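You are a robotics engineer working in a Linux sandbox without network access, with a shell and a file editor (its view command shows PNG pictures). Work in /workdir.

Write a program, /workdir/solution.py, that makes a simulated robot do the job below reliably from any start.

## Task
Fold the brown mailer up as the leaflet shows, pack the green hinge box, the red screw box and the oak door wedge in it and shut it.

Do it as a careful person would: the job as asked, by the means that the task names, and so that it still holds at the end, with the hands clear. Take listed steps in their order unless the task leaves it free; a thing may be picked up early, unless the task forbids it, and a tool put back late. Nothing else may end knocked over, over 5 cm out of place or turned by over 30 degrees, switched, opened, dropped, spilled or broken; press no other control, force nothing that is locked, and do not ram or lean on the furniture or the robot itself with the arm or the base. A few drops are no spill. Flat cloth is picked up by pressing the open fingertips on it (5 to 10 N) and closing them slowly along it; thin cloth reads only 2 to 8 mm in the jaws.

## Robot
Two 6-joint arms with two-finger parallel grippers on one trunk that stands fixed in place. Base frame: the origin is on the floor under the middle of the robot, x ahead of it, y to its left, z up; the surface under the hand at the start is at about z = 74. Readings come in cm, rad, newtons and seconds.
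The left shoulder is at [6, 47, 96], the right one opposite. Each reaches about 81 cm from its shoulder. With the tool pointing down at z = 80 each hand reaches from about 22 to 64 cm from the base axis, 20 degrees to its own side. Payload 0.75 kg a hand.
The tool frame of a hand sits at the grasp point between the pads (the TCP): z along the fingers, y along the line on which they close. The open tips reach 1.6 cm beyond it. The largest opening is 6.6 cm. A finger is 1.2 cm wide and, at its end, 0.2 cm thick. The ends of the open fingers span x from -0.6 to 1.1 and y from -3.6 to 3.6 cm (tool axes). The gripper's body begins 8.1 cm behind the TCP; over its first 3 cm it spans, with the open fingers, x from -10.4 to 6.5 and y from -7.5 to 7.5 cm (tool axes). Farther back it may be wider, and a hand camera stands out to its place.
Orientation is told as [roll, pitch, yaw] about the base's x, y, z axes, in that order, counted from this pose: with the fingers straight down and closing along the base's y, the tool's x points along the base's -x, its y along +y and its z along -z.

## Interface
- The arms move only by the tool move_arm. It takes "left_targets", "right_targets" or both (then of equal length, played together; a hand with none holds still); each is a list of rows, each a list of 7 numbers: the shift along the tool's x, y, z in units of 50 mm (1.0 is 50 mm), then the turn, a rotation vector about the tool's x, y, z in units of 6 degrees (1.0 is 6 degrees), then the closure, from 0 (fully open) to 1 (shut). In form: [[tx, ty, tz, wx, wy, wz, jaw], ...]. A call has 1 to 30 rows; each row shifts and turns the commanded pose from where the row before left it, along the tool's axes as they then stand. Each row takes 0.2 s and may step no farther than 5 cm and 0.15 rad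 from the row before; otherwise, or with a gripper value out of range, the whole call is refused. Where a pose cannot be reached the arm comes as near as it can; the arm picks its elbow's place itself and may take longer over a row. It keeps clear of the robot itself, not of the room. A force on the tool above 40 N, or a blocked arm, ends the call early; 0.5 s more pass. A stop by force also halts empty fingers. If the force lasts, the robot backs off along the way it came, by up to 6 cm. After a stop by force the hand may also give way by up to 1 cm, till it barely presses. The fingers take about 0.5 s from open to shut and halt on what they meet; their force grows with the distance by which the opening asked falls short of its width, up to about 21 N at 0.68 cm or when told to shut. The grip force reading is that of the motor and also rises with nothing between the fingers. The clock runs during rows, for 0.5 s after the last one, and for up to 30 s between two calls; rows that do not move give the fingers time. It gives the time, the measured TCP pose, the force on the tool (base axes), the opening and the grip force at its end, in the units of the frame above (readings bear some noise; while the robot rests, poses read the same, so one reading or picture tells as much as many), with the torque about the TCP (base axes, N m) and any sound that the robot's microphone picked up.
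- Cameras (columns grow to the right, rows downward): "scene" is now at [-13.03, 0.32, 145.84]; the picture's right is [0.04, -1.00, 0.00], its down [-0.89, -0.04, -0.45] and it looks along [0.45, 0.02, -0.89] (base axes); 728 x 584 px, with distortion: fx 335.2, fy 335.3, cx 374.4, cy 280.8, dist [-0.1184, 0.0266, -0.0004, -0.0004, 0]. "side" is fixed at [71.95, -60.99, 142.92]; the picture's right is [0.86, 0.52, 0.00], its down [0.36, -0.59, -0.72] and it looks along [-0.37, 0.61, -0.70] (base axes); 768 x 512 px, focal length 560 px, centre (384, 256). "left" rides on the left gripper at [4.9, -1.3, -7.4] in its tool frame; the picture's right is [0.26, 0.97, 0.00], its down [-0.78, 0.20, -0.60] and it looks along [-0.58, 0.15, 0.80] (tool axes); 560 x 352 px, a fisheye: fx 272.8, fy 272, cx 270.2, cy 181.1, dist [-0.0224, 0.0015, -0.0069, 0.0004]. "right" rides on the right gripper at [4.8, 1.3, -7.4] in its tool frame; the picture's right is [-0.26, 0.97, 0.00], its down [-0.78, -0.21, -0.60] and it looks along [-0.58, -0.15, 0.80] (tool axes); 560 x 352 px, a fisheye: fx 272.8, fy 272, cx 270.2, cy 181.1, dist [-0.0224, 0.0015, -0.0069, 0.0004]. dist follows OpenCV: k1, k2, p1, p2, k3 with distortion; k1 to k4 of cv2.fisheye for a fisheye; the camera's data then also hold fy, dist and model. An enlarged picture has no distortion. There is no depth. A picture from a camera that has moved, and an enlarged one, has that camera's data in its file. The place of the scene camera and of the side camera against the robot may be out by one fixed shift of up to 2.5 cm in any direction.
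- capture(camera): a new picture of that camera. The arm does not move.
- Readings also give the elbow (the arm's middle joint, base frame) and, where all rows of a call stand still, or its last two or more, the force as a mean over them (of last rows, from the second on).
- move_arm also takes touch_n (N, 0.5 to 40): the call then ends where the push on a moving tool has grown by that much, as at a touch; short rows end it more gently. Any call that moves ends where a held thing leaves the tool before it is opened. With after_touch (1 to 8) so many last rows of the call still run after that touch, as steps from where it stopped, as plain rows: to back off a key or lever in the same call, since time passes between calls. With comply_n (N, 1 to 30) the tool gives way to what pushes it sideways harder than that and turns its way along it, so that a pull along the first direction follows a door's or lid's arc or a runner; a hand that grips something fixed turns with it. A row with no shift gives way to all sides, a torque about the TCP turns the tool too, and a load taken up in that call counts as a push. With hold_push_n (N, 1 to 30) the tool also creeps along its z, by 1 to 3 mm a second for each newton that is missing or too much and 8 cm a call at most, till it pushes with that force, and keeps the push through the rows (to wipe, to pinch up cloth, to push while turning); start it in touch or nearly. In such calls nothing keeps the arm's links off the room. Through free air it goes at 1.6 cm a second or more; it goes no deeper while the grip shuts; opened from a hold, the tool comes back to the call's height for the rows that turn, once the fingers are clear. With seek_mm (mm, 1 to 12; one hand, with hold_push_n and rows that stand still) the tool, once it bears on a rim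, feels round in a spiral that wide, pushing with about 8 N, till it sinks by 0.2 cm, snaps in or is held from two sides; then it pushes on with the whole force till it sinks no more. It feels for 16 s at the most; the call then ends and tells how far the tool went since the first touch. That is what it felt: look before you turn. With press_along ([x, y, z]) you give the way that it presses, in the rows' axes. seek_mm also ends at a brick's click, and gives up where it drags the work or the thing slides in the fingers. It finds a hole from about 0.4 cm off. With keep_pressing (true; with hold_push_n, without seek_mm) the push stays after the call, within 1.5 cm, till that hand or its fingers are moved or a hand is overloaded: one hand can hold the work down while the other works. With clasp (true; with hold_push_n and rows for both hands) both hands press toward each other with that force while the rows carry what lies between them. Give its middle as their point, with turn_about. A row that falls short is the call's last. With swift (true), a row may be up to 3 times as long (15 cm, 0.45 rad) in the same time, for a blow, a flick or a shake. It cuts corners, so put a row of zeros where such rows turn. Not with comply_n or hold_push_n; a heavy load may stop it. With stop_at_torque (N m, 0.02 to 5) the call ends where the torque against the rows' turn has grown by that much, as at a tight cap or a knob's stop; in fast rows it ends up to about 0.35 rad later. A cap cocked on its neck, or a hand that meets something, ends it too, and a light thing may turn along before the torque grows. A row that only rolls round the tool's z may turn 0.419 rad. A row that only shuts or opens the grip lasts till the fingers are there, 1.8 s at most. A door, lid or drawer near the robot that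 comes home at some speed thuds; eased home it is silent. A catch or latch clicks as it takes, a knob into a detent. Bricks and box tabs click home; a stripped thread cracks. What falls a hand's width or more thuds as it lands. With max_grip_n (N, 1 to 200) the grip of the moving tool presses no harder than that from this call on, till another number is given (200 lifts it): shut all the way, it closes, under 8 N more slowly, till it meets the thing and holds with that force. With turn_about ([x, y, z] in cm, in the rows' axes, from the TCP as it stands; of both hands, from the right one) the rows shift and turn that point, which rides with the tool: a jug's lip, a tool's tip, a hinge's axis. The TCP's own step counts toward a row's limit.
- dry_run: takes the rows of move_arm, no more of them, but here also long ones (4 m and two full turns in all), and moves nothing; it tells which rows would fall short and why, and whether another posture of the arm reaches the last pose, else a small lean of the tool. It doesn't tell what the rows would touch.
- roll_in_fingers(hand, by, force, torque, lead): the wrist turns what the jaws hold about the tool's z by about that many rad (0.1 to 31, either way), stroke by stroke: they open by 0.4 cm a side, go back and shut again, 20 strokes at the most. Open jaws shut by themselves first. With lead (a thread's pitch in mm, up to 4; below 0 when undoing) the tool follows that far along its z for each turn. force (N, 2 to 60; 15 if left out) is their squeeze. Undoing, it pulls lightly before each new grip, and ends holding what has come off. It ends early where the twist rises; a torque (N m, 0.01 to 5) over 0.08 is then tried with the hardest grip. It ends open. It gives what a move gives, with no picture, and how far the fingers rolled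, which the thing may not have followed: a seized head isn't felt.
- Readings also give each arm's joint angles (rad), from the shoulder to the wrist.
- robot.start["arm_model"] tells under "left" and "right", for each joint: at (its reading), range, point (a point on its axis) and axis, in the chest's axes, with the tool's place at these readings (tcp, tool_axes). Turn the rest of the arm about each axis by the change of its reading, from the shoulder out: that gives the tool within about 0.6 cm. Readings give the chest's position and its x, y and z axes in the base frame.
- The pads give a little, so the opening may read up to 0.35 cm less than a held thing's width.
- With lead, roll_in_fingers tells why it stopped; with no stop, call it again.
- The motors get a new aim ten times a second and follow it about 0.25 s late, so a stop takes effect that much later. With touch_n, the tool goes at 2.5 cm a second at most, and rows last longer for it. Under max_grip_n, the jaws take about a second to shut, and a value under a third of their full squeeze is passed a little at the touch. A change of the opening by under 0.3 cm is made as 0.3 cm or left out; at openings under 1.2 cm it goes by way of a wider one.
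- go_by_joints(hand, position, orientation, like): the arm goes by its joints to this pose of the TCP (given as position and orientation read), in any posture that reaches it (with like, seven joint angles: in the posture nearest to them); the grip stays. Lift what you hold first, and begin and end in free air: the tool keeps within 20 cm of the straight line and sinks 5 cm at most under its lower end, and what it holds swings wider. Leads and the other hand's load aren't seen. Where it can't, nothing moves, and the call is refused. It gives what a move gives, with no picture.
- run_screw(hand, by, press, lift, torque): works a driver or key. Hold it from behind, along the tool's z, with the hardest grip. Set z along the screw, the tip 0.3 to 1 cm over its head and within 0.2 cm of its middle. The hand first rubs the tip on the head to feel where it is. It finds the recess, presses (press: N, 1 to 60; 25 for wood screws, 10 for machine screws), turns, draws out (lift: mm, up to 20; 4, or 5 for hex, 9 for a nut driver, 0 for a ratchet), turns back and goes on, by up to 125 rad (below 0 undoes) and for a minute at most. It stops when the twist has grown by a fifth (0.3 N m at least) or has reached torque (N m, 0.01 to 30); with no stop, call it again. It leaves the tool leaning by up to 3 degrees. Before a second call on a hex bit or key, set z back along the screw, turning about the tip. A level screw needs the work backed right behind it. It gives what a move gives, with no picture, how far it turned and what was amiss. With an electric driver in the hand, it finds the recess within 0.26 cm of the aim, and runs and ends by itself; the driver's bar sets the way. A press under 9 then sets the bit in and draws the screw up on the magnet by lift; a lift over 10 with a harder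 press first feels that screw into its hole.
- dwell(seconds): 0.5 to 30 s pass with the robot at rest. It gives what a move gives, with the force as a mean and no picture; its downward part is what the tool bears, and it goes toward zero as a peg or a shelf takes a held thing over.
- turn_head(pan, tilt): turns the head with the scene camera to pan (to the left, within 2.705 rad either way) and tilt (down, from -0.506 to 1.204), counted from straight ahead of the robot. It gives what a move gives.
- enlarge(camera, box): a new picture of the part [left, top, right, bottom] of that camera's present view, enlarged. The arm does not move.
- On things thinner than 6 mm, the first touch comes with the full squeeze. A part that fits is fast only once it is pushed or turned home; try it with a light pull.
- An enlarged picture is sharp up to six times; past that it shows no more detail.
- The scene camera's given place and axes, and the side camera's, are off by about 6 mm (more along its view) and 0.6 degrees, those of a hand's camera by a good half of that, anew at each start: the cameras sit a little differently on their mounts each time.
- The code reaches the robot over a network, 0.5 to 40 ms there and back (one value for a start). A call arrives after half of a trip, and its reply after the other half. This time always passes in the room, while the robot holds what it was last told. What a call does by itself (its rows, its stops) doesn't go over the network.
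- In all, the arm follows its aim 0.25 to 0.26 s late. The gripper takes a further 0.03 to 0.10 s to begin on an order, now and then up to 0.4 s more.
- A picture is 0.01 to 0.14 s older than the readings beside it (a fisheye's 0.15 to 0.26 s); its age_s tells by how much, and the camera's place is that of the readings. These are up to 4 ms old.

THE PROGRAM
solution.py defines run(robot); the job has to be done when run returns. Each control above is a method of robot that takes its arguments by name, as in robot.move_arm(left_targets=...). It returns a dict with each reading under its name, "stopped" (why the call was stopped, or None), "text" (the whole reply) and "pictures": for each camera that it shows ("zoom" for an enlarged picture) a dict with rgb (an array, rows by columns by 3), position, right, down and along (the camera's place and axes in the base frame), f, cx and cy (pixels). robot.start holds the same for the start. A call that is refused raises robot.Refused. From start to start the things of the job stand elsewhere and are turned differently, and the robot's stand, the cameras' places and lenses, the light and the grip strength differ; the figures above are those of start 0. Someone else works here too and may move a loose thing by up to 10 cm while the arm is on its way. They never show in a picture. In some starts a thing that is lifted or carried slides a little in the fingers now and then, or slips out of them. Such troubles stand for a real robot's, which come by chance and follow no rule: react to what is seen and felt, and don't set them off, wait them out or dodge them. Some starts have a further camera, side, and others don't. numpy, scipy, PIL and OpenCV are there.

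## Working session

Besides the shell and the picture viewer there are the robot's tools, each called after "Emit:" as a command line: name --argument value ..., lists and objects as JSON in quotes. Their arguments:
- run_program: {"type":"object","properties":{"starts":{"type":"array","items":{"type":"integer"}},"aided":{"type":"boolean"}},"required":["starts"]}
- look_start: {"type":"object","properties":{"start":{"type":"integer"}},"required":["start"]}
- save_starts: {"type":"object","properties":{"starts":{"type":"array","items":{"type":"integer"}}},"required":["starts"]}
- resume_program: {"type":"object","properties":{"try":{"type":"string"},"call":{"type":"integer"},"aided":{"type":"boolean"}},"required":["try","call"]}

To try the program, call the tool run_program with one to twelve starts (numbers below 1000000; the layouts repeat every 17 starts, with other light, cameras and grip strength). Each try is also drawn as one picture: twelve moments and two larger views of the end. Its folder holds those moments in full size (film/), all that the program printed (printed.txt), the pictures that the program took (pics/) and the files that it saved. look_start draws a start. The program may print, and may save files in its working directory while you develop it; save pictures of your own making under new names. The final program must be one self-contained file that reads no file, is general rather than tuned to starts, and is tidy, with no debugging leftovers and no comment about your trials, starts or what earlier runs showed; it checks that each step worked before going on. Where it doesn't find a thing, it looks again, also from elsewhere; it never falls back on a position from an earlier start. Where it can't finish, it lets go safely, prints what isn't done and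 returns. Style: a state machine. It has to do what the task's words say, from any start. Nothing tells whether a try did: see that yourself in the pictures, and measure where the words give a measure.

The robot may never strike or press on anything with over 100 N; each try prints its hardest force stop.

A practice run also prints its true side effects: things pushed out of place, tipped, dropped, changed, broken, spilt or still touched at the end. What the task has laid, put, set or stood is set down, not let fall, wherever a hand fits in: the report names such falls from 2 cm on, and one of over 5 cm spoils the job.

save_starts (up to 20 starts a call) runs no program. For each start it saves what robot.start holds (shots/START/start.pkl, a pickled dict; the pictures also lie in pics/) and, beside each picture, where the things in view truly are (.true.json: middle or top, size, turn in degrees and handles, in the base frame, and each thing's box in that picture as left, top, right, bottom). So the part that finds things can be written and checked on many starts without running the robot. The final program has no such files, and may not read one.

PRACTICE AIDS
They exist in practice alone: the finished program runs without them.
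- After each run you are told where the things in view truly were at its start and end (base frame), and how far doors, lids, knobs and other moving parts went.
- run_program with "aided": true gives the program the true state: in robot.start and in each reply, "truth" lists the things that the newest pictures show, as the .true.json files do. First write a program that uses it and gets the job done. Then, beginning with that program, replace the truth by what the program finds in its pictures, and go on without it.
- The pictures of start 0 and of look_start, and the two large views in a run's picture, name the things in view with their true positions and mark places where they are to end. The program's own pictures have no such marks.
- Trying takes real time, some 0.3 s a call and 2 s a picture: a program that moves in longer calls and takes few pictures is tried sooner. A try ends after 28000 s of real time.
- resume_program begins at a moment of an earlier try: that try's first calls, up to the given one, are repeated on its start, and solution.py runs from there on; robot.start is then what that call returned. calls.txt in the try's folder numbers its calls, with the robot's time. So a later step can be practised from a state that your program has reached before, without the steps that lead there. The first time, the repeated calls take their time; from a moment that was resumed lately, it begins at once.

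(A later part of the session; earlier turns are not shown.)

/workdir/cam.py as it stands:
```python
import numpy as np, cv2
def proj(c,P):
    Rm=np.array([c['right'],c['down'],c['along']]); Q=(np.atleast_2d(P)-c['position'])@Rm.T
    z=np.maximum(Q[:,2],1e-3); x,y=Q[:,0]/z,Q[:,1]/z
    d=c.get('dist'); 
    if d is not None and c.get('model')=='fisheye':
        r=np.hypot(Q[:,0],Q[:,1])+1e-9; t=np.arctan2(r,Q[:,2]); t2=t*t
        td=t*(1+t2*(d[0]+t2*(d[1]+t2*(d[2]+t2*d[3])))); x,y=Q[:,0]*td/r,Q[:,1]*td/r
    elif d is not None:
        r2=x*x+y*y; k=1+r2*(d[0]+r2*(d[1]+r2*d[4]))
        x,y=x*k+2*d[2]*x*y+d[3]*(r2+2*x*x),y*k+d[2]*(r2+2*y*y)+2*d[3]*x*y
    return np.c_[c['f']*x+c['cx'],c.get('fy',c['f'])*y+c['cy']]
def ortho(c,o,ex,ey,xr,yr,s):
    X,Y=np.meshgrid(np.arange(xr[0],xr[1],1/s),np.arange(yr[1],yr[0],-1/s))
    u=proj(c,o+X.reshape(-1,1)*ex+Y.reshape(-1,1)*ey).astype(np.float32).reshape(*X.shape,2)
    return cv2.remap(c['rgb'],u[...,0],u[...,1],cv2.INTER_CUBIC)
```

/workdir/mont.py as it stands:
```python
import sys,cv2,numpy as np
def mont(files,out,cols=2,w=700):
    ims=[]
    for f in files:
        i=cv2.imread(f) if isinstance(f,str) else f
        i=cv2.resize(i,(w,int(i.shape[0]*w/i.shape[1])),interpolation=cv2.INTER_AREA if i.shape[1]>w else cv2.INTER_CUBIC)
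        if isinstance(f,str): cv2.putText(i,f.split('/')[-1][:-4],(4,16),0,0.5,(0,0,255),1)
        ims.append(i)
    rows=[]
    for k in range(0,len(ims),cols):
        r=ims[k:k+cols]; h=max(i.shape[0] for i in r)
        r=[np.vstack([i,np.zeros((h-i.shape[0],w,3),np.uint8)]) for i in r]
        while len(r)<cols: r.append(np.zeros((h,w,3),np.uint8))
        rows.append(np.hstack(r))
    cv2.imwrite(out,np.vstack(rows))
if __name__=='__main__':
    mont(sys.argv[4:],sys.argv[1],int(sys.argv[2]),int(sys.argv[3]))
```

```bash
cd /workdir && cat src/p2_card.py harness.py solution.py; cat rp.sh; ls; ls start0 start0/pics
```

```text
# --------------------------------------------------------------------------
# The mailer
# --------------------------------------------------------------------------

CARD = 0.3
FLOOR_X, FLOOR_Y = 9.58, 5.65
EAR_X, RIDGE_X, INNER_X, STRIP_X = 9.23, 15.89, 16.57, 22.4
LID_Y, TUCK_Y, END_Y = 11.94, 22.9, 28.45
WING_X, WING_END = 8.43, 13.6
WALL = 6.28

# A panel of the flat blank: the panel it hangs on, a point and the axis of its crease, and its outline.
Panel = namedtuple("Panel", "parent point axis outline")


def make_panels():
    def flip(outline, x, y):
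        return [(u * x, v * y) for u, v in outline]

    def whole(half):
        return half + flip(half, -1, 1)[::-1]

    ear = [(EAR_X, 5.95), (14.0, 5.95), (14.26, 6.25), (14.26, 10.1), (11.85, 11.47), (EAR_X, 11.68)]
    wing = [(WING_X, 12.1), (9.6, 12.25), (11, 13.15), (12.3, 14.6), (WING_END, 16.5), (WING_END, 20.1), (WING_X, 22.1)]
    inner = [(INNER_X, 5.35), (STRIP_X, 5.1), (STRIP_X, 3.98), (22.65, 3.85), (22.65, 2.0), (STRIP_X, 1.87)]
    panels = {
        "floor": (None, (0, 0), (0, 0), whole([(FLOOR_X, -FLOOR_Y), (FLOOR_X, FLOOR_Y)])),
        "front wall": ("floor", (0, -FLOOR_Y), (-1, 0),
                       whole([(EAR_X, -FLOOR_Y), (EAR_X, -11.9), (1.05, -11.9), (0.85, -11.25), (0.4, -10.9)])),
        "back wall": ("floor", (0, FLOOR_Y), (1, 0), whole([(EAR_X, FLOOR_Y), (EAR_X, LID_Y)])),
        "lid": ("back wall", (0, LID_Y), (1, 0), whole([(WING_X, LID_Y), (WING_X, TUCK_Y)])),
        "tuck flap": ("lid", (0, TUCK_Y), (1, 0),
                      whole([(7.9, TUCK_Y), (7.9, 26.4), (7.65, 27.4), (6.9, 28.15), (5.9, END_Y)])),
    }
    for hand, s in SIGN.items():
        for name, parent, x, outline in (
                ("front ear", "front wall", EAR_X, flip(ear, 1, -1)),
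                ("back ear", "back wall", EAR_X, ear),
                ("lid wing", "lid", WING_X, wing),
                ("outer wall", "floor", FLOOR_X, [(FLOOR_X, -5.75), (RIDGE_X, -5.75), (RIDGE_X, 5.75), (FLOOR_X, 5.75)]),
                ("wall top", f"{hand} outer wall", RIDGE_X,
                 [(RIDGE_X, -5.37), (INNER_X, -5.35), (INNER_X, 5.35), (RIDGE_X, 5.37)]),
                ("inner wall", f"{hand} wall top", INNER_X, inner + flip(inner, 1, -1)[::-1])):
            panels[f"{hand} {name}"] = (parent, (s * x, 0), (0, -s), flip(outline, s, 1))
    return {name: Panel(parent, vec(*point, CARD / 2), vec(*axis, 0), np.c_[outline, np.full(len(outline), CARD / 2)])
            for name, (parent, point, axis, outline) in panels.items()}


PANELS = make_panels()


class Mailer:
    """Where the mailer lies and how far its creases are folded."""

    def __init__(self, x, y, yaw, folds=None):
        self.x, self.y, self.yaw = x, y, yaw
        self.folds = {name: 0.0 for name in PANELS if name != "floor"} | dict(folds or {})
        self.origin, self.axes = vec(x, y, TABLE_Z), about_z(yaw)

    def frames(self):
        """For each panel, the turn and shift that take it from the flat blank to the base frame."""
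        out = {"floor": (self.axes, self.origin)}
        for name, panel in PANELS.items():
            if panel.parent:
                turn, shift = out[panel.parent]
                fold = rot(panel.axis * np.radians(self.folds[name]))
                out[name] = turn @ fold, shift + turn @ (panel.point - fold @ panel.point)
        return out

    def outlines(self):
        return {name: PANELS[name].outline @ turn.T + shift for name, (turn, shift) in self.frames().items()}

    def way(self, hand, tip, axes, gap=0.0, finger=None, push=(0, 0, 0)):
        """A way point from where the fingertips are to be, in the mailer's frame.

        It is written for the right hand and mirrored for the left one. With finger (a direction)
        the tip is that of the finger on that side, else the middle between both.
        """
        mirror = np.diag([SIGN[hand], 1.0, 1.0])
        side = 0 if finger is None else np.sign(axes[:, 1] @ finger)
        tcp = np.array(tip, float) - axes @ vec(0, side * gap / 2, TIP)
        turn = self.axes @ mirror
        return Way(self.origin + turn @ tcp, turn @ axes @ np.diag([1.0, SIGN[hand], 1.0]), gap, turn @ np.array(push, float))

    def tip(self, arm, finger=None):
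        """Where an arm's fingertips are, in the same terms."""
        p, R = arm.pose()
        back = np.diag([SIGN[arm.name], 1.0, 1.0]) @ self.axes.T
        side = 0 if finger is None else np.sign((back @ R[:, 1]) @ finger)
        return back @ (p + R @ vec(0, side * arm.width / 2, TIP) - self.origin)
"""Development harness: loads src/p*.py into one namespace, counts calls, checkpoints, dry runs."""
import glob,pickle,sys,types,os,copy
import numpy as np
S=types.ModuleType('S'); sys.modules['S']=S
for f in sorted(glob.glob('/workdir/src/p*.py')): exec(compile(open(f).read(),f,'exec'),S.__dict__)
globals().update({k:v for k,v in S.__dict__.items() if not k.startswith('__')})
np.set_printoptions(precision=2,suppress=True,linewidth=200)
OFF6={'left':np.radians([1.52,1.15,-1.28,-4.35,0.06,1.9]),'right':np.radians([0.51,-1.16,1.42,0.95,-3.31,1.96])}
SH={'left ':'l','right ':'r','outer wall':'O','inner wall':'I','wall top':'T','front ear':'FE','back ear':'BE','lid wing':'W','front wall':'F','back wall':'B','tuck flap':'TK'}
def short(n):
    for a,c in SH.items(): n=n.replace(a,c)
    return n
class Spy:
    """Wraps the robot: counts calls, keeps the truth."""
    def __init__(s,robot,n=0):
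        s.r=robot; s.start=robot.start; s.n=n; s.truth={}; s.Refused=getattr(robot,'Refused',Exception); s.log=[]; s.upd(robot.start)
    def upd(s,r):
        s.last=r
        if 't' in r: s.t=r['t']
        for t in r.get('truth') or []: s.truth[t['name'].replace('brown mailer ','')]=t
        s.seen={t['name'].replace('brown mailer ','') for t in r.get('truth') or []}
    def __getattr__(s,k):
        f=getattr(s.r,k)
        def g(**kw):
            r=f(**kw); s.n+=1; s.upd(r)
            for key in r:
                if 'sound' in key or 'hear' in key or 'reach' in key: print('   *',s.n,key,r[key])
            if r.get('stopped'): print('   *',s.n,r['stopped'][:90])
            return r
        return g
    def mailer(s):
        m=s.truth['brown mailer']; b=s.truth.get('back wall')
        yaw=m['yaw']
        ax=[t['axis'] for k,t in s.truth.items() if k in s.seen and k in('back wall','lid','tuck flap')]
        if ax: yaw=np.degrees(np.arctan2(ax[0][1],ax[0][0]))
        return Mailer(m['centre'][0],m['centre'][1],yaw,{k:t['now'] for k,t in s.truth.items() if 'now' in t})
    def ang(s):
        a=' '.join(f"{short(k)}{'=' if k in s.seen else '~'}{t['now']:.0f}" for k,t in sorted(s.truth.items(),key=lambda x:short(x[0])) if 'now' in t and abs(t['now'])>1.5)
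        m=s.truth.get('brown mailer')
        return a+(f" |{m['centre']} {m['yaw']:.0f} t{m['tilt']}" if m else '')
# ---- clearance model
def boxpts(x,y,z,n=3):
    return np.array([(a,b,c) for a in np.linspace(*x,n) for b in np.linspace(*y,n if y[1]-y[0]<8 else 9) for c in np.linspace(*z,n)])
def grip_pts(hand,gap):
    out={}; f=[]
    zs=np.linspace(1.6,-7,13)
    for z in zs:
        xl=np.interp(-z,[-1.6,5.2,7],[-0.5,-2.7,-2]); xh=np.interp(-z,[-1.6,3.5,5,7],[0.5,1.55,2.75,1.8])
        yo=np.interp(-z,[-1.6,3.4,5.5],[0.15,2.3,2.55]); yi=np.interp(-z,[-1.6,6.5],[0,0.65])
        f+=[(x,s*(y+gap/2),z) for x in (xl,xh) for y in (yi,yo) for s in (1,-1)]
    f=np.array(f); out['tip']=f[f[:,2]>0]; out['finger']=f[f[:,2]<=0]
    out['rail']=boxpts((-1.8,1.8),(-7.5,7.5),(-9.8,-7))
    s=SIGN[hand]; out['cube']=boxpts((3.8,6.1),(1.3*s-1.2,1.3*s+1.2),(-8.7,-6.7))
    out['d405']=np.vstack([boxpts((-10.4,-6),(-2.1,2.1),(-13.7,-9.2)),boxpts((-6,-2),(-1.5,1.5),(-13,-10.5))])
    out['motor']=np.vstack([boxpts((-2.2,2.2),(-3,3),(-15,-9.8)),boxpts((-2.5,2.5),(-2.8,2.8),(-22,-15))])
    return out
def arm_pts(arm,q,gap):
    p,R,Jm,P=arm.chain(q); out={k:v@R.T+p for k,v in grip_pts(arm.name,gap).items()}
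    ring=boxpts((-2.2,2.2),(-2.2,2.2),(-2.2,2.2),2)
    out['forearm']=np.vstack([ring+P[2]+(P[4]-P[2])*t for t in np.linspace(0,1,10)])
    return out
def poly_dist(P,turn,shift,outline):
    L=(P-shift)@turn; c=outline[:,:2].astype(np.float32)
    a=c[None]; b=np.roll(c,-1,0)[None]; x=L[:,None,:2]; d=b-a
    t=np.clip(((x-a)*d).sum(2)/(d*d).sum(2),0,1); e=np.linalg.norm(x-a-t[...,None]*d,axis=2).min(1)
    cr=((a[...,1]>x[...,1])!=(b[...,1]>x[...,1]))&(x[...,0]<d[...,0]*(x[...,1]-a[...,1])/(d[...,1]+1e-12)+a[...,0])
    e[cr.sum(1)%2==1]=0
    return np.hypot(e,L[:,2]-0.15)-0.15
def clear(arms,qs,gaps,M=None,foot=62,ignore=()):
    from scipy.spatial import cKDTree
    res={}; pts={h:arm_pts(arms[h],qs[h],gaps[h]) for h in qs}
    for h in pts:
        for k,P in pts[h].items():
            n=h[0]+'.'+k
            if k not in('tip','finger'): res[n,'table']=P[:,2].min()-74
            dx,dz=P[:,0]-17.5,P[:,2]-83
            res[n,'deck']=np.where((dx>0)&(dz>0),np.hypot(dx,dz),np.maximum(dx,dz)).min()
            res[n,'leaflet']=np.maximum((foot-P[:,0])*cos(30)+(P[:,2]-74)*sin(30),P[:,1]-14).min()
            if M is not None:
                for name,(t,s) in M.frames().items():
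                    if k in('tip',) or any(i in name for i in ignore): continue
                    if abs(t[2,2])>0.999 and abs(s[2]-74)<0.05: continue
                    res[n,short(name)]=poly_dist(P,t,s,PANELS[name].outline).min()
    if len(pts)==2:
        T=cKDTree(np.vstack(list(pts['right'].values())))
        for k,P in pts['left'].items(): res['l.'+k,'right arm']=T.query(P)[0].min()-0.5
    return res
def report(res,lim=1.2):
    return ' '.join(f'{a}/{b}={v:.1f}' for (a,b),v in sorted(res.items(),key=lambda x:x[1]) if v<lim)
def start_of(n): return pickle.load(open(f'/workdir/shots/{n}/start.pkl','rb'))
def arms_of(n=6): s=start_of(n); return {h:Arm(h,s) for h in HANDS}
def probe(M,ways,lim=1.2,foot=62,ignore=(),arms=arms_of(),tag=''):
    qs={h:arms[h].posture(w) for h,w in ways.items()}
    if any(q is None for q in qs.values()): print(tag,'NO POSTURE',qs); return
    print(tag,*[f'{h[0]}{q}' for h,q in qs.items()],report(clear(arms,qs,{h:w.gap for h,w in ways.items()},M,foot,ignore),lim))
# ---- experiments
from cam import proj as _proj
class Exp:
    """Scratch experiment context with checkpoints."""
    def __init__(s,robot,ck=None,sn=6):
        s.sn=sn
        if ck is None:
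            s.spy=Spy(robot); s.b=Body(s.spy)
            for h in HANDS: s.b.arms[h].__dict__.update(pickle.load(open('/workdir/cal6.pkl','rb'))[h]); s.b.arms[h].restart()
        else:
            d=pickle.load(open(glob.glob(f'/workdir/runs/{ck[0]:03d}_*/ck_{ck[1]}.pkl')[0],'rb'))
            s.spy=Spy(robot,d['n']); s.spy.truth={**d['truth'],**s.spy.truth}; s.b=Body.__new__(Body); s.b.robot=s.spy; s.b.arms=d['arms']
            s.spy.t=d['t']
            assert abs(robot.start.get('t',d['t'])-d['t'])<0.3,(robot.start['t'],d['t'],d['n'])
        s.cams=start_of(sn)['pictures']
    def ck(s,name):
        pickle.dump(dict(n=s.spy.n,t=s.spy.t,truth=s.spy.truth,arms=s.b.arms),open(f'ck_{name}.pkl','wb')); print('CK',name,s.spy.n)
    def view(s,cam,at,half=100):
        c=s.cams[cam]; u=_proj(c,np.array(at,float))[0]; H,W=c['rgb'].shape[:2]; hy=half*H/W
        u=np.clip(u,[half,hy],[W-half,H-hy]); s.b.picture(cam,[u[0]-half,u[1]-hy,u[0]+half,u[1]+hy])
    def look(s,cam='scene'):
        s.b.picture(cam); return s.spy.mailer()
    def rep(s,tag,M=None,h=None,finger=None):
        x=''
        if h: a=s.b.arms[h]; x=f'{M.tip(a,finger)} F{a.force@M.axes} w{a.width:.1f}'
        print(tag,x,s.spy.ang())
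    def park(s,*hands):
        s.b.swing({h:[Way(vec(33,-SIGN[h]*36,93),aim(0,90),FULL_GAP,NO_PUSH)] for h in hands or HANDS})

    def land(s,M,spots):
        """spots: hand -> (tip, axes, gap, finger). Returns the stall heights."""
        b=s.b; z={}
        def way(h,dz): t,A,g,f=spots[h]; return M.way(h,vec(*t)+[0,0,dz],A,g,f)
        b.move({h:[way(h,1.2)] for h in spots},step=1.5)
        for d in (0.1,0.5,0.9,1.3):
            todo=[h for h in spots if h not in z]
            if not todo: break
            b.move({h:[way(h,-d)] for h in todo},step=0.5)
            for h in todo:
                got=M.tip(b.arms[h],spots[h][3])[2]
                if got-(spots[h][0][2]-d)>0.35: z[h]=got; print('  land',h,spots[h][0],'err %.2f'%(got-spots[h][0][2]),'d',d,'F',b.arms[h].force)
        return z
    def hold(s,M,h,tip,A,gap,F=12):
        z=s.land(M,{h:(tip,A,gap,None)})[h]
        s.b.move({h:[M.way(h,(tip[0],tip[1],z),A,gap,push=(0,0,-F))]})

    def drag(s,M,G,F=7,tip=(9,2,0.3)):
        b=s.b; A=aim(180,80); up=vec(0,0,6); tip=vec(*tip)
        b.swing({h:[M.way(h,tip+up,A)] for h in HANDS})
        z=s.land(M,{h:(tip,A,0,None) for h in HANDS})
        b.move({h:[M.way(h,(*tip[:2],z[h]),A,push=(0,0,-F))] for h in HANDS})
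        b.move({h:[G.way(h,(*tip[:2],z[h]),A,push=(0,0,-F))] for h in HANDS},step=1,turn_step=0.05)
        b.move({h:[G.way(h,tip+up,A)] for h in HANDS})
    def flip(s,h,M,spot,hold,lift):
        pass
import sys; sys.path.insert(0,'/workdir')
from harness import *
def run(robot):
    e=Exp(robot,(19,'dragged')); b=e.b; L,R=LEFT,RIGHT; M=e.spy.mailer()
    H=aim(150,65); out=(1,0,0); Y=18.3; r=5.17; A=aim(180,78,90); F=13
    b.swing({R:[M.way(R,(1,18,6),H,4)],L:[M.way(L,(15,Y,6),A,6.5,out)]})
    z=e.land(M,{R:((1,18,0.3),H,4,None),L:((14.7,Y,0),A,6.5,out)}); z0=z[L]; M0=M
    def hold(F): return M0.way(R,(1,18,z[R]),H,4,push=(-F*0.5,0,-18))
    b.move({R:[hold(0)]}); M=e.spy.mailer()
    b.move({R:[hold(F/2),hold(F)],L:[M.way(L,(13.6,Y,z0),A,6.5,out,(-F/2,0,-2)),M.way(L,(13.6,Y,z0),A,6.5,out,(-F,0,0))]},step=0.4); e.rep('edge',M,L,out)
    for ts in ((3,7,12,18,24,30),(36,42,48,54,60)):
        Fs=[np.interp(t,[20,60],[F,6]) for t in ts]
        b.move({R:[hold(f*cos(t)) for t,f in zip(ts,Fs)],L:[M.way(L,(WING_X+r*cos(t),Y,z0+r*sin(t)),A,6.5,out,vec(-cos(t),0,-sin(t))*f) for t,f in zip(ts,Fs)]},step=0.7); e.rep(ts[-1],M,L,out)
    b.move({R:[hold(0)],L:[M.way(L,(11.5,Y,5),A,6.5,out),M.way(L,(14.5,Y,8),A,6.5,out)]},step=1); e.rep('off',M,L,out); e.ck('wing')
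    A=aim(180,40,-90); Y=15.7
    b.swing({L:[M.way(L,(19,Y,7),A,5,out)]}); M=e.spy.mailer()
    b.move({L:[M.way(L,(15,Y,0.7),A,5,out),M.way(L,(13,Y,0.6),A,5,out)]},step=1.5)
    b.move({L:[M.way(L,(10.6,Y,0.8),A,5,out)]},step=0.7); e.rep('under',M,L,out)
    b.move({L:[M.way(L,(10.5,Y,1.5),A,0,out)]},step=0.15); b.grip(L,0); e.rep('pinch',M,L)
    b.picture(L); e.ck('pinch')
    H=aim(180,70)
    b.move({R:[M0.way(R,(1,18,5),aim(150,65),4)]}); b.swing({R:[M.way(R,(6,-2.5,5),H,4)]}); e.hold(M,R,(6,-2.5,0.3),H,4,18); e.look(); e.rep('held',M,L); e.ck('held')
    def at(th):
        w=np.interp(th,[0,110],[40,5]); t,s=Mailer(0,0,0,{'back wall':th,'right lid wing':w}).frames()['right lid wing']
        return M.way(L,t@vec(11.0,Y,0.15)+s-[0,0,74],t@aim(180+np.interp(th,[0,140],[0,25]),0,-90),0)
    for a,c in ((0,30),(30,60),(60,90),(90,105)):
        b.move({L:[at(t) for t in np.arange(a+5,c+1,5)]},step=1.2,turn_step=0.12); e.rep(c,M,L)
    e.view('side',M.origin+[0,0,5],130)
    b.move({L:[at(t) for t in np.arange(100,54,-5)]},step=1.2,turn_step=0.12); e.rep('back',M,L); e.ck('half')
#!/bin/bash
d=$(ls -d runs/* | sort | tail -1); echo $d
python3 mont.py v/a.png ${1:-3} ${2:-500} $(ls $d/pics/*.png | grep -v /000_ | tail -${3:-12})
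__pycache__
an1.py
an2.py
an3.py
an4.py
an5.py
an6.py
an7.py
an8.py
cal18.pkl
cal4.pkl
cal6.pkl
calposes.pkl
cam.py
dev.py
fit0.py
geo0.py
harness.py
mont.py
pics
rp.sh
runs
shots
solution.py
src
start0
t1.py
t2.py
v
start0:
pics

start0/pics:
000_left.json
000_left.png
000_right.json
000_right.png
000_scene.json
000_scene.png
000_side.json
000_side.png
```

View /workdir/start0/pics/000_side.png

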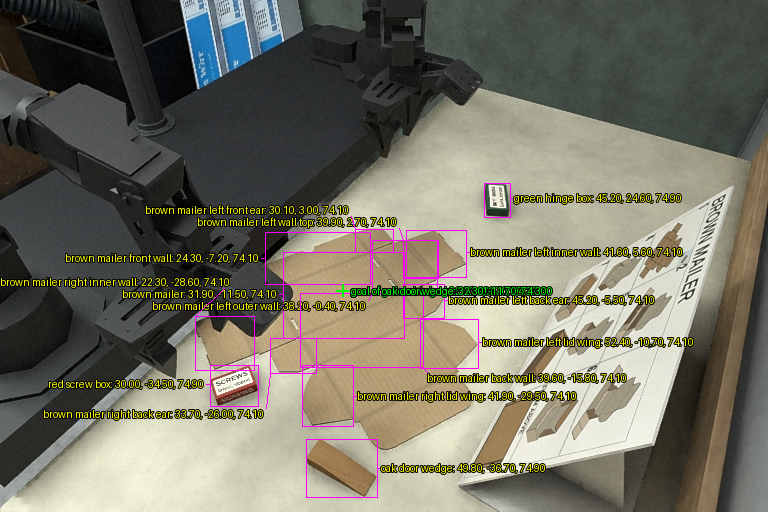

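View /workdir/start0/pics/000_scene.png

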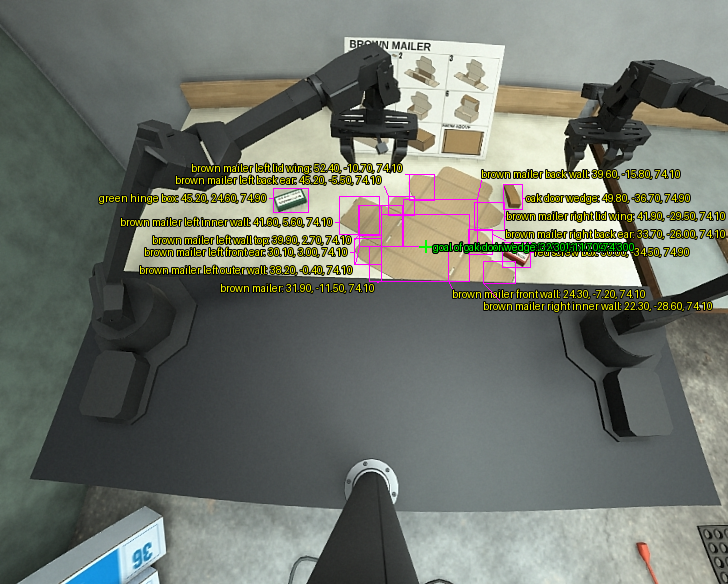

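```bash
cd /workdir && ls v pics runs; cat fit0.py cam.py; cat shots/6/pics/000_scene.true.json | head -c 6000
```

```text
pics:

runs:
002_start1
003_start0
004_start6
005_start1
006_start6
007_start6
008_start6
009_start6
010_start6
011_start6
012_start6
013_start6
014_start6
015_start6
016_start6
017_start6
018_start6
019_start6
020_start6

v:
a.png
b.png
leaf.png
sc0.png
sc1.png
sc2.png
from dev import *; from cam import *
from scipy.ndimage import map_coordinates as mc
from scipy.optimize import least_squares
HALF=[(0,-10.85),(0.45,-10.93),(0.85,-11.25),(1.05,-11.9),(9.23,-11.9),(9.23,-11.68),(11.85,-11.47),(14.26,-10.1),(14.26,-6.25),(14.0,-5.95),None,(14.3,-5.75),(15.75,-5.75),(15.75,-5.38),(22.4,-5.1),(22.4,-3.98),(22.65,-3.85),(22.65,-2.0),(22.4,-1.87),
(22.4,1.87),(22.65,2.0),(22.65,3.85),(22.4,3.98),(22.4,5.1),(15.75,5.38),(15.75,5.75),(14.3,5.75),None,(14.0,5.95),(14.26,6.25),(14.26,10.1),(11.85,11.47),(9.23,11.68),None,(9.6,12.25),(11,13.15),(12.3,14.6),(13.6,16.5),(13.6,20.1),(8.43,22.1),(8.43,22.75),(7.9,22.75),(7.9,26.4),(7.65,27.4),(6.9,28.15),(5.9,28.45),(0,28.45)]
def samples(step=0.35):
    P=[];N=[];S=[]
    for i,(a,b) in enumerate(zip(HALF[:-1],HALF[1:])):
        if a is None or b is None: continue
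        a=np.array(a);b=np.array(b);L=np.linalg.norm(b-a)
        if L<0.8: continue
        t=(b-a)/L
        for s in np.linspace(0.25,L-0.25,max(1,int(L/step))):
            for sg in (1,-1): P.append([sg*(a+t*s)[0],(a+t*s)[1],0.3]);N.append([sg*t[1],-t[0],0]);S.append((i,s/L))
    return np.array(P),np.array(N),np.array(S)
def moved(c,x):
    R=rv(x[3:6]); return {**c,'position':c['position']+x[:3],'right':R@c['right'],'down':R@c['down'],'along':R@c['along']}
def feat(c):
    im=cv2.GaussianBlur(c['rgb'].astype(np.float32),(0,0),0.7)
    return im[...,0]-im[...,2]-0.15*im[...,1], im.mean(2)
def edges(c,F,P,N,rng):
    u=proj(c,P); n=proj(c,P+0.05*N)-u; t=proj(c,P+0.05*np.cross(N,[0,0,1]))-u
    t/=np.linalg.norm(t,axis=1)[:,None]; m=np.c_[t[:,1],-t[:,0]]; m*=np.sign((m*n).sum(1))[:,None]
    s=np.arange(-rng-2,rng+2.01,0.5); q=u[:,None]+m[:,None]*s[None,:,None]
    f=mc(F[0],[q[...,1],q[...,0]],order=1,cval=np.nan); v=mc(F[1],[q[...,1],q[...,0]],order=1,cval=np.nan)
    g=f[:,:-4]-f[:,4:]; g=np.nan_to_num(g,nan=-99); k=np.clip(g.argmax(1),1,g.shape[1]-2); i=np.arange(len(k))
    d=s[2:-2][k]+0.5*np.clip(0.5*(g[i,k-1]-g[i,k+1])/np.minimum(g[i,k-1]-2*g[i,k]+g[i,k+1],-1e-6),-1,1)
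    out=v[i,np.minimum(k+2+12,len(s)-1)]
    ok=(g[i,k]>8)&(np.maximum(out,v[:,-1])>110)&~np.isnan(f).any(1)&((P-c['position'])@c['along']>0)
    return u+m*d[:,None],m,ok
def fitcam(c,P,N,x=None,rs=(30,20,12,8,5,3,3),prior=0.3):
    F=feat(c); x=np.zeros(6) if x is None else x
    for rng in rs:
        e,m,ok=edges(moved(c,x),F,P,N,rng)
        f=lambda x: np.r_[((proj(moved(c,x),P[ok])-e[ok])*m[ok]).sum(1),x*[1,1,1,20,20,20]*prior]
        x=least_squares(f,x,loss='cauchy',f_scale=max(0.6,rng/5)).x
    r=f(x)[:-6]; return x,r,ok,e
if __name__=='__main__':
    np.set_printoptions(precision=2,suppress=True,linewidth=200)
    P,N,S=samples(); M=MF([50.9,-0.6],88); Pw=P@M.R.T+M.o; Nw=N@M.R.T
    shots,g=pickle.load(open('runs/005_start1/shots.pkl','rb'))
    c=shots[1]; x,r,ok,e=fitcam(c,Pw,Nw); print(x[:3],np.degrees(x[3:]),np.median(np.abs(r)),ok.mean())
    c2=moved(c,x); u,m,ok=edges(c2,feat(c),Pw,Nw,5); p0=proj(c2,Pw); sc=((proj(c2,Pw+Nw*0.1)-p0)*m).sum(1)*10; d=((u-p0)*m).sum(1)/sc
    for i in np.unique(S[:,0]).astype(int):
        k=ok&(S[:,0]==i)
        if k.sum()>1: print(HALF[i],HALF[i+1],np.round(np.polyval(np.polyfit(S[k,1],d[k],1),[0,1]) if len(set(S[k,1]))>2 else np.mean(d[k]),2))
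import numpy as np, cv2
def proj(c,P):
    Rm=np.array([c['right'],c['down'],c['along']]); Q=(np.atleast_2d(P)-c['position'])@Rm.T
    z=np.maximum(Q[:,2],1e-3); x,y=Q[:,0]/z,Q[:,1]/z
    d=c.get('dist'); 
    if d is not None and c.get('model')=='fisheye':
        r=np.hypot(Q[:,0],Q[:,1])+1e-9; t=np.arctan2(r,Q[:,2]); t2=t*t
        td=t*(1+t2*(d[0]+t2*(d[1]+t2*(d[2]+t2*d[3])))); x,y=Q[:,0]*td/r,Q[:,1]*td/r
    elif d is not None:
        r2=x*x+y*y; k=1+r2*(d[0]+r2*(d[1]+r2*d[4]))
        x,y=x*k+2*d[2]*x*y+d[3]*(r2+2*x*x),y*k+d[2]*(r2+2*y*y)+2*d[3]*x*y
    return np.c_[c['f']*x+c['cx'],c.get('fy',c['f'])*y+c['cy']]
def ortho(c,o,ex,ey,xr,yr,s):
    X,Y=np.meshgrid(np.arange(xr[0],xr[1],1/s),np.arange(yr[1],yr[0],-1/s))
    u=proj(c,o+X.reshape(-1,1)*ex+Y.reshape(-1,1)*ey).astype(np.float32).reshape(*X.shape,2)
    return cv2.remap(c['rgb'],u[...,0],u[...,1],cv2.INTER_CUBIC)
{"time_s": 0.0, "things": [{"name": "brown mailer", "centre": [32.4, -5.9, 74.1], "size": [19.1, 11.3, 0.3], "yaw": -98.0, "tilt": 0, "foot_top_z": [74.0, 74.3], "box": [337, 273, 418, 315]}, {"name": "green hinge box", "centre": [24.9, 40.8, 74.9], "size": [8.2, 4.2, 1.8], "yaw": -17.0, "tilt": 0, "foot_top_z": [74.0, 75.8], "box": [164, 320, 198, 353]}, {"name": "brown mailer inside", "top": [32.8, -5.9, 74.3], "size": [14.7, 8.6], "yaw": -98.0}, {"name": "red screw box", "centre": [28.6, -34.8, 74.9], "size": [5.8, 3.6, 1.8], "yaw": -167.0, "tilt": 0, "foot_top_z": [74.0, 75.8], "box": [484, 281, 510, 308]}, {"name": "oak door wedge", "centre": [42.0, -30.8, 74.9], "size": [8.6, 3.0, 1.9], "yaw": 155.0, "tilt": 0, "foot_top_z": [74.0, 75.9], "box": [459, 241, 476, 268]}, {"name": "brown mailer right back ear", "centre": [39.4, -18.7, 74.1], "handles": [[38.7, -20.6, 74.1]], "moves": "turns", "axis":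 [-0.99, 0.13, 0.0], "pivot": [39.9, -16.2, 74.1], "now": 0.0, "shut_open": [90.0, 0.0], "box": [414, 256, 436, 275]}, {"name": "brown mailer right lid wing", "centre": [48.3, -18.9, 74.1], "handles": [[49.1, -21.3, 74.1]], "moves": "turns", "axis": [-0.99, 0.13, 0.0], "pivot": [48.4, -16.6, 74.1], "now": 0.0, "shut_open": [90.0, 0.0], "box": [410, 226, 430, 255]}, {"name": "brown mailer right wall top", "centre": [30.2, -22.0, 74.1], "moves": "turns", "axis": [-0.99, 0.13, 0.0], "pivot": [30.2, -21.6, 74.1], "now": 0.0, "shut_open": [90.0, 0.0], "box": [442, 277, 447, 315]}, {"name": "brown mailer left outer wall", "centre": [34.1, 6.7, 74.1], "moves": "turns", "axis": [0.99, -0.13, 0.0], "pivot": [33.7, 3.6, 74.1], "now": -0.0, "shut_open": [90.0, 0.0], "box": [310, 272, 341, 315]}, {"name": "brown mailer right inner wall", "centre": [29.7, -25.4, 74.1], "handles": [[29.4, -27.7, 74.1]], "moves": "turns", "axis": [-0.99, 0.13, 0.0], "pivot": [30.2, -22.3, 74.1], "now": 0.0, "shut_open": [90.0, 0.0], "box": [444, 277, 474, 315]}, {"name": "brown mailer left wall top", "centre": [34.6, 10.2, 74.1], "moves": "turns", "axis": [0.99, -0.13, 0.0], "pivot": [34.5, 9.9, 74.1], "now": 0.0, "shut_open": [90.0, 0.0], "box": [307, 274, 316, 312]}, {"name": "brown mailer right outer wall", "centre": [30.7, -18.5, 74.1], "moves": "turns", "axis": [-0.99, 0.13, 0.0], "pivot": [31.1, -15.4, 74.1], "now": -0.0, "shut_open": [90.0, 0.0], "box": [417, 275, 446, 316]}, {"name": "brown mailer left inner wall", "centre": [35.0, 13.6, 74.1], "handles": [[35.3, 15.9, 74.1]], "moves": "turns", "axis": [0.99, -0.13, 0.0], "pivot": [34.6, 10.5, 74.1], "now": 0.0, "shut_open": [90.0, 0.0], "box": [282, 274, 313, 312]}, {"name": "brown mailer left back ear", "centre": [42.6, 4.6, 74.1], "handles":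 [[42.4, 6.6, 74.1]], "moves": "turns", "axis": [0.99, -0.13, 0.0], "pivot": [42.4, 2.1, 74.1], "now": 0.0, "shut_open": [90.0, 0.0], "box": [321, 255, 344, 273]}, {"name": "brown mailer left front ear", "centre": [25.4, 6.9, 74.1], "handles": [[26.0, 8.8, 74.1]], "moves": "turns", "axis": [0.99, -0.13, 0.0], "pivot": [24.8, 4.5, 74.1], "now": -0.0, "shut_open": [90.0, 0.0], "box": [314, 313, 338, 338]}, {"name": "brown mailer back wall", "centre": [41.1, -7.1, 74.1], "moves": "turns", "axis": [-0.13, -0.99, 0.0], "pivot": [38.0, -6.6, 74.1], "now": -0.0, "shut_open": [90.0, 0.0], "box": [342, 254, 415, 275]}]}
```

View /workdir/v/leaf.png

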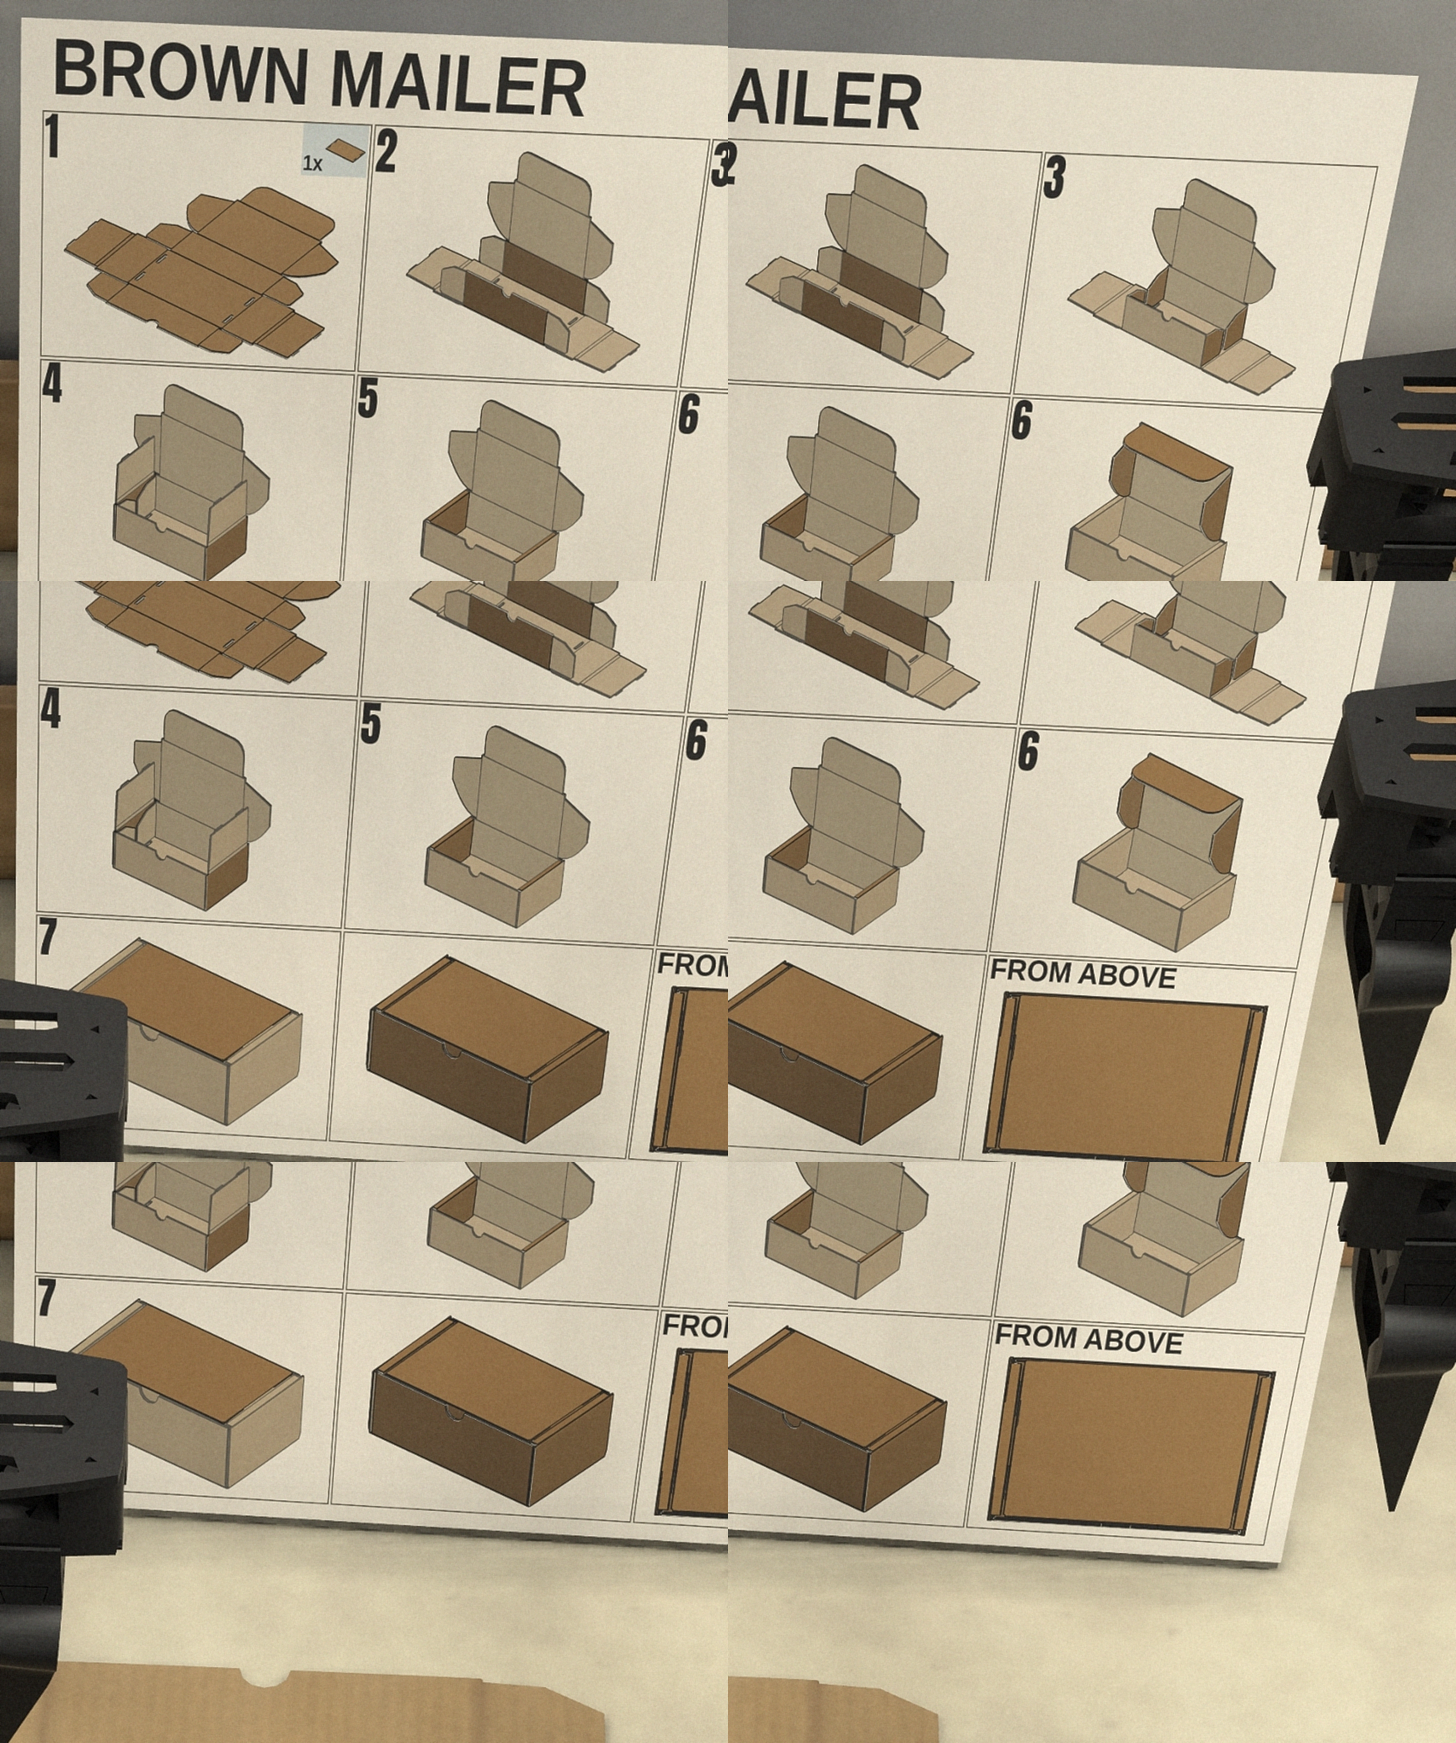

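```bash
cd /workdir && cat an6.py an7.py t1.py; ls runs/020_start6 runs/020_start6/film; cat runs/020_start6/printed.txt | tail -40
```

```text
from harness import *
import fit0
from scipy.optimize import least_squares
data=pickle.load(open('runs/018_start6/data.pkl','rb')); arms=arms_of()
P,N,_=fit0.samples(); out=[]
for d in data:
    if d['kind'] in('scene','zoom'): continue
    h=d['h']; a=arms[h]; M=Mailer(33,-0.9,-89.3) if h==LEFT else Mailer(33.7,-1.5,-90)
    c=d['pic']; pr,Rr=d['pose']; q=d['q2']
    p0,R0=a.pose(q); p1,R1=a.pose(q+OFF6[h]); dR=R1@R0.T
    x0=np.r_[pr+(p1-p0)+dR@(c['position']-pr)-c['position'],unrot(dR)]
    c1=fit0.moved(c,x0)
    x,r,ok,e=fit0.fitcam(c1,P@M.axes.T+M.origin,N@M.axes.T,rs=(20,12,8,5,3,3),prior=0.1)
    c2=fit0.moved(c1,x)
    print(h,d['kind'],x[:3],np.degrees(x[3:]),'%.2f'%np.median(np.abs(r)),ok.sum())
    out.append(dict(d,c2=c2,n=ok.sum(),med=np.median(np.abs(r)),M=M))
pickle.dump(out,open('cal18.pkl','wb'))
from harness import *
from scipy.optimize import least_squares
out=pickle.load(open('cal18.pkl','rb')); arms=arms_of()
def grav(a,q):
    p,R,Jm,P=a.chain(q); A=Jm[3:].T
    pts=[(1,(P[1]+P[2])/2+0.2*(P[2]-P[1]),0.8),(2,(P[2]+P[3])/2,0.4),(3,(P[3]+P[4])/2,0.35),(4,(P[4]+P[5])/2,0.12),(5,p+R@[-1.5,0,-10],0.6)]
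    return np.array([sum(A[i]@np.cross(c-P[i],[0,0,-9.81*m])/100 for l,c,m in pts if l>=i) for i in range(6)])
for d in out:
    a=arms[d['h']]; d['g']=grav(a,d['q2']); d['fk']=a.pose(d['q2'])
    qc=a.solve(Way(*d['cmd'],0,0),d['q2']); d['lag']=(qc-d['q2'])
def run(h,use,verbose=False):
    D=[d for d in out if d['h']==h]; a=arms[h]
    def f(z,show=False):
        off,mt,mr,fl,bl,base,gain,lagc,bp=z[:6],z[6:9],z[9:12],z[12:18],z[18:24],z[24:27],z[27:33],z[33:39],z[39:42]
        res=[];T=[]
        for d in D:
            q=d['q2']; p,R=d['fk']; g=d['g']
            p2,R2=a.pose(q+np.radians(off+fl*g+bl*np.tanh(g/0.05)+gain*(q-[0.8,0.5,1.6,0,0.9,0])+lagc*np.tanh(d['lag']/0.003)))
            pr,Rr=d['pose']; c=d['pic']; lc=Rr.T@(c['position']-pr); Rt=R2@R.T@Rr; pt=pr+(p2-p)+base
            if d['kind']=='touch':
                zs=[(pt+Rt@vec(x,y,1.6))[2] for x in(-0.5,0.5) for y in(-0.15,0.15)]; T.append(min(zs)-74.3); continue
            pc=pt+Rt@(lc+mt); dR=Rt@rot(np.radians(mr))@Rr.T
            c2=d['c2']; o=d['M'].origin; Z=about_z(bp[2]); pm=Z@(c2['position']-o)+o+[bp[0],bp[1],0]
            A=lambda c:np.array([c['right'],c['down'],c['along']]).T
            er=unrot(dR@A(c)@(Z@A(c2)).T)
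            # error at the fingertip
            e=np.r_[pc-pm+np.cross(er,pt+Rt@vec(0,0,1.6)-pc),np.degrees(er)]
            if show: print(e,d['lag']*1000)
            res+=list(e*[15,15,15,5,5,5])
        w=lambda k,s:[1/s if k in use else 1e3]
        pri=np.r_[[1/2.5]*6,[1/0.2]*3,[1/0.35]*3,w('f',1)*6,w('b',0.5)*6,w('t',0.3)*3,w('g',0.7)*3,[1e3]*3,w('l',0.3)*6,[1/0.07,1/0.07,1/0.4]]
        return np.r_[res,np.array(T)*12,z*pri]
    z=least_squares(f,np.zeros(42),x_scale='jac').x; r=f(z,verbose)[:-42]; e=r[:-6].reshape(-1,6)/[15,15,15,5,5,5]
    print(h,repr(use),'rms',np.sqrt((e**2).mean(0)),'touch',r[-6:]/12,'blank',z[39:])
    for k,s in (('',slice(0,6)),('',slice(6,12)),('f',slice(12,18)),('b',slice(18,24)),('t',slice(24,27)),('g',slice(27,33)),('l',slice(33,39))):
        if k in use: print('     ',k,z[s])
    return z
cal={}
for h in HANDS:
    z=run(h,'tg'); cal[h]=dict(offset=np.radians(z[:6]),gain=np.radians(z[27:33]),shift=z[24:27])
pickle.dump(cal,open('cal6.pkl','wb'))
from harness import *
for cx in (32.5,37.5):
  print(cx)
  for th,X,r,w,b,lag,g in ((0,10.6,10.05,40,0,0,5),(20,10,10,30,3,0,3.5),(45,9,9.5,18,12,0,3),(70,8.2,8,8,25,0,3),(90,8.2,6.2,0,35,0,3),(105,8.4,5.6,0,40,8,3),(120,8.5,5.1,0,42,15,3),(140,8.6,4.6,0,45,25,3),(140,8.6,4.6,0,35,25,3)):
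    M=Mailer(cx,0,-90,{'back wall':th,'left lid wing':15})
    tip=about_x(th)@vec(X,r,0)+[0,FLOOR_Y,0.1]+(th==0)*vec(0,0,0.7)
    A=about_x(th-lag)@about_y(-w)@aim(180+b,0,-90)
    probe(M,{LEFT:M.way(LEFT,tip,A,g,about_x(th)@vec(0,0,-1)),RIGHT:M.way(RIGHT,(6,-2.5,0.3) if th<100 else (16,0,0.3),aim(180,68),4)},tag=(th,b),foot=cx+29.5,lim=1.0)
runs/020_start6:
calls.txt
ck_half.pkl
ck_held.pkl
ck_pinch.pkl
ck_wing.pkl
film
film.png
pics
printed.txt
solution.py

runs/020_start6/film:
00_0s.png
01_6s.png
02_12s.png
03_17s.png
04_22s.png
05_29s.png
06_37s.png
07_43s.png
08_49s.png
09_50s.png
10_56s.png
11_60s.png
  land right (1, 18, 0.3) err 0.30 d 0.1 F [-6.  -7.2  8.6]
  land left (14.7, 18.3, 0) err 0.01 d 0.5 F [-7.   5.4 13.4]
edge [13.35 17.87  0.06] F[-17.16  -2.76   1.9 ] w6.6  |[32.9, 0.4, 74.2] -89 t0
30 [13.13 17.81  1.29] F[-9.45  2.49 -2.3 ] w6.6 lW=14 |[32.9, 0.4, 74.2] -89 t0
60 [12.1  17.82  3.25] F[-10.69  -9.59   3.6 ] w6.6 lW=38 |[32.9, 0.3, 74.2] -89 t0
off [14.54 17.83  7.35] F[ 5.55  7.69 -2.2 ] w6.6 lW=14 |[32.9, 0.3, 74.2] -89 t0
CK wing 20
under [10.76 15.76  0.54] F[-4.38 -3.81  1.5 ] w5.0 lW=24 |[32.9, 0.3, 74.2] -89 t0
pinch [10.   15.16  1.58] F[1.41 0.67 4.  ] w0.2 lW=37 |[32.9, 0.3, 74.2] -89 t0
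CK pinch 26
  land right (6, -2.5, 0.3) err 0.26 d 0.1 F [ -5.1 -10.5  17.4]
held [ 9.94 15.14  1.6 ] F[1.31 0.47 4.4 ] w0.2 lW=37 |[32.8, 0.4, 74.1] -89 t0
CK held 32
30 [10.47 13.3   5.76] F[ 4.3   4.92 -6.9 ] w0.2 B=23 lW=29 lid=5 rFE=2 rO=2 |[32.6, 0.5, 74.4] -88 t2
60 [10.76  9.75  9.16] F[ 3.11  5.34 -7.5 ] w0.2 B=52 lW=19 lid=6 rFE=2 rO=2 |[32.4, 0.6, 74.5] -87 t2
90 [10.94  5.3  10.31] F[ 1.57  3.67 -6.  ] w0.2 B=80 lW=10 lid=8 rFE=2 rO=2 |[32.3, 0.6, 74.5] -86 t2
105 [11.26  3.46 10.1 ] F[-0.88  6.02 -4.2 ] w0.2 B=86 lW=6 lid=15 rFE=2 rO=2 |[32.0, 0.7, 74.4] -85 t1
back [10.74 10.09  8.39] F[-3.31 -5.43 -0.1 ] w0.2 B=52 lW=22 lid=3 |[32.6, 0.5, 74.2] -88 t0
CK half 38
```

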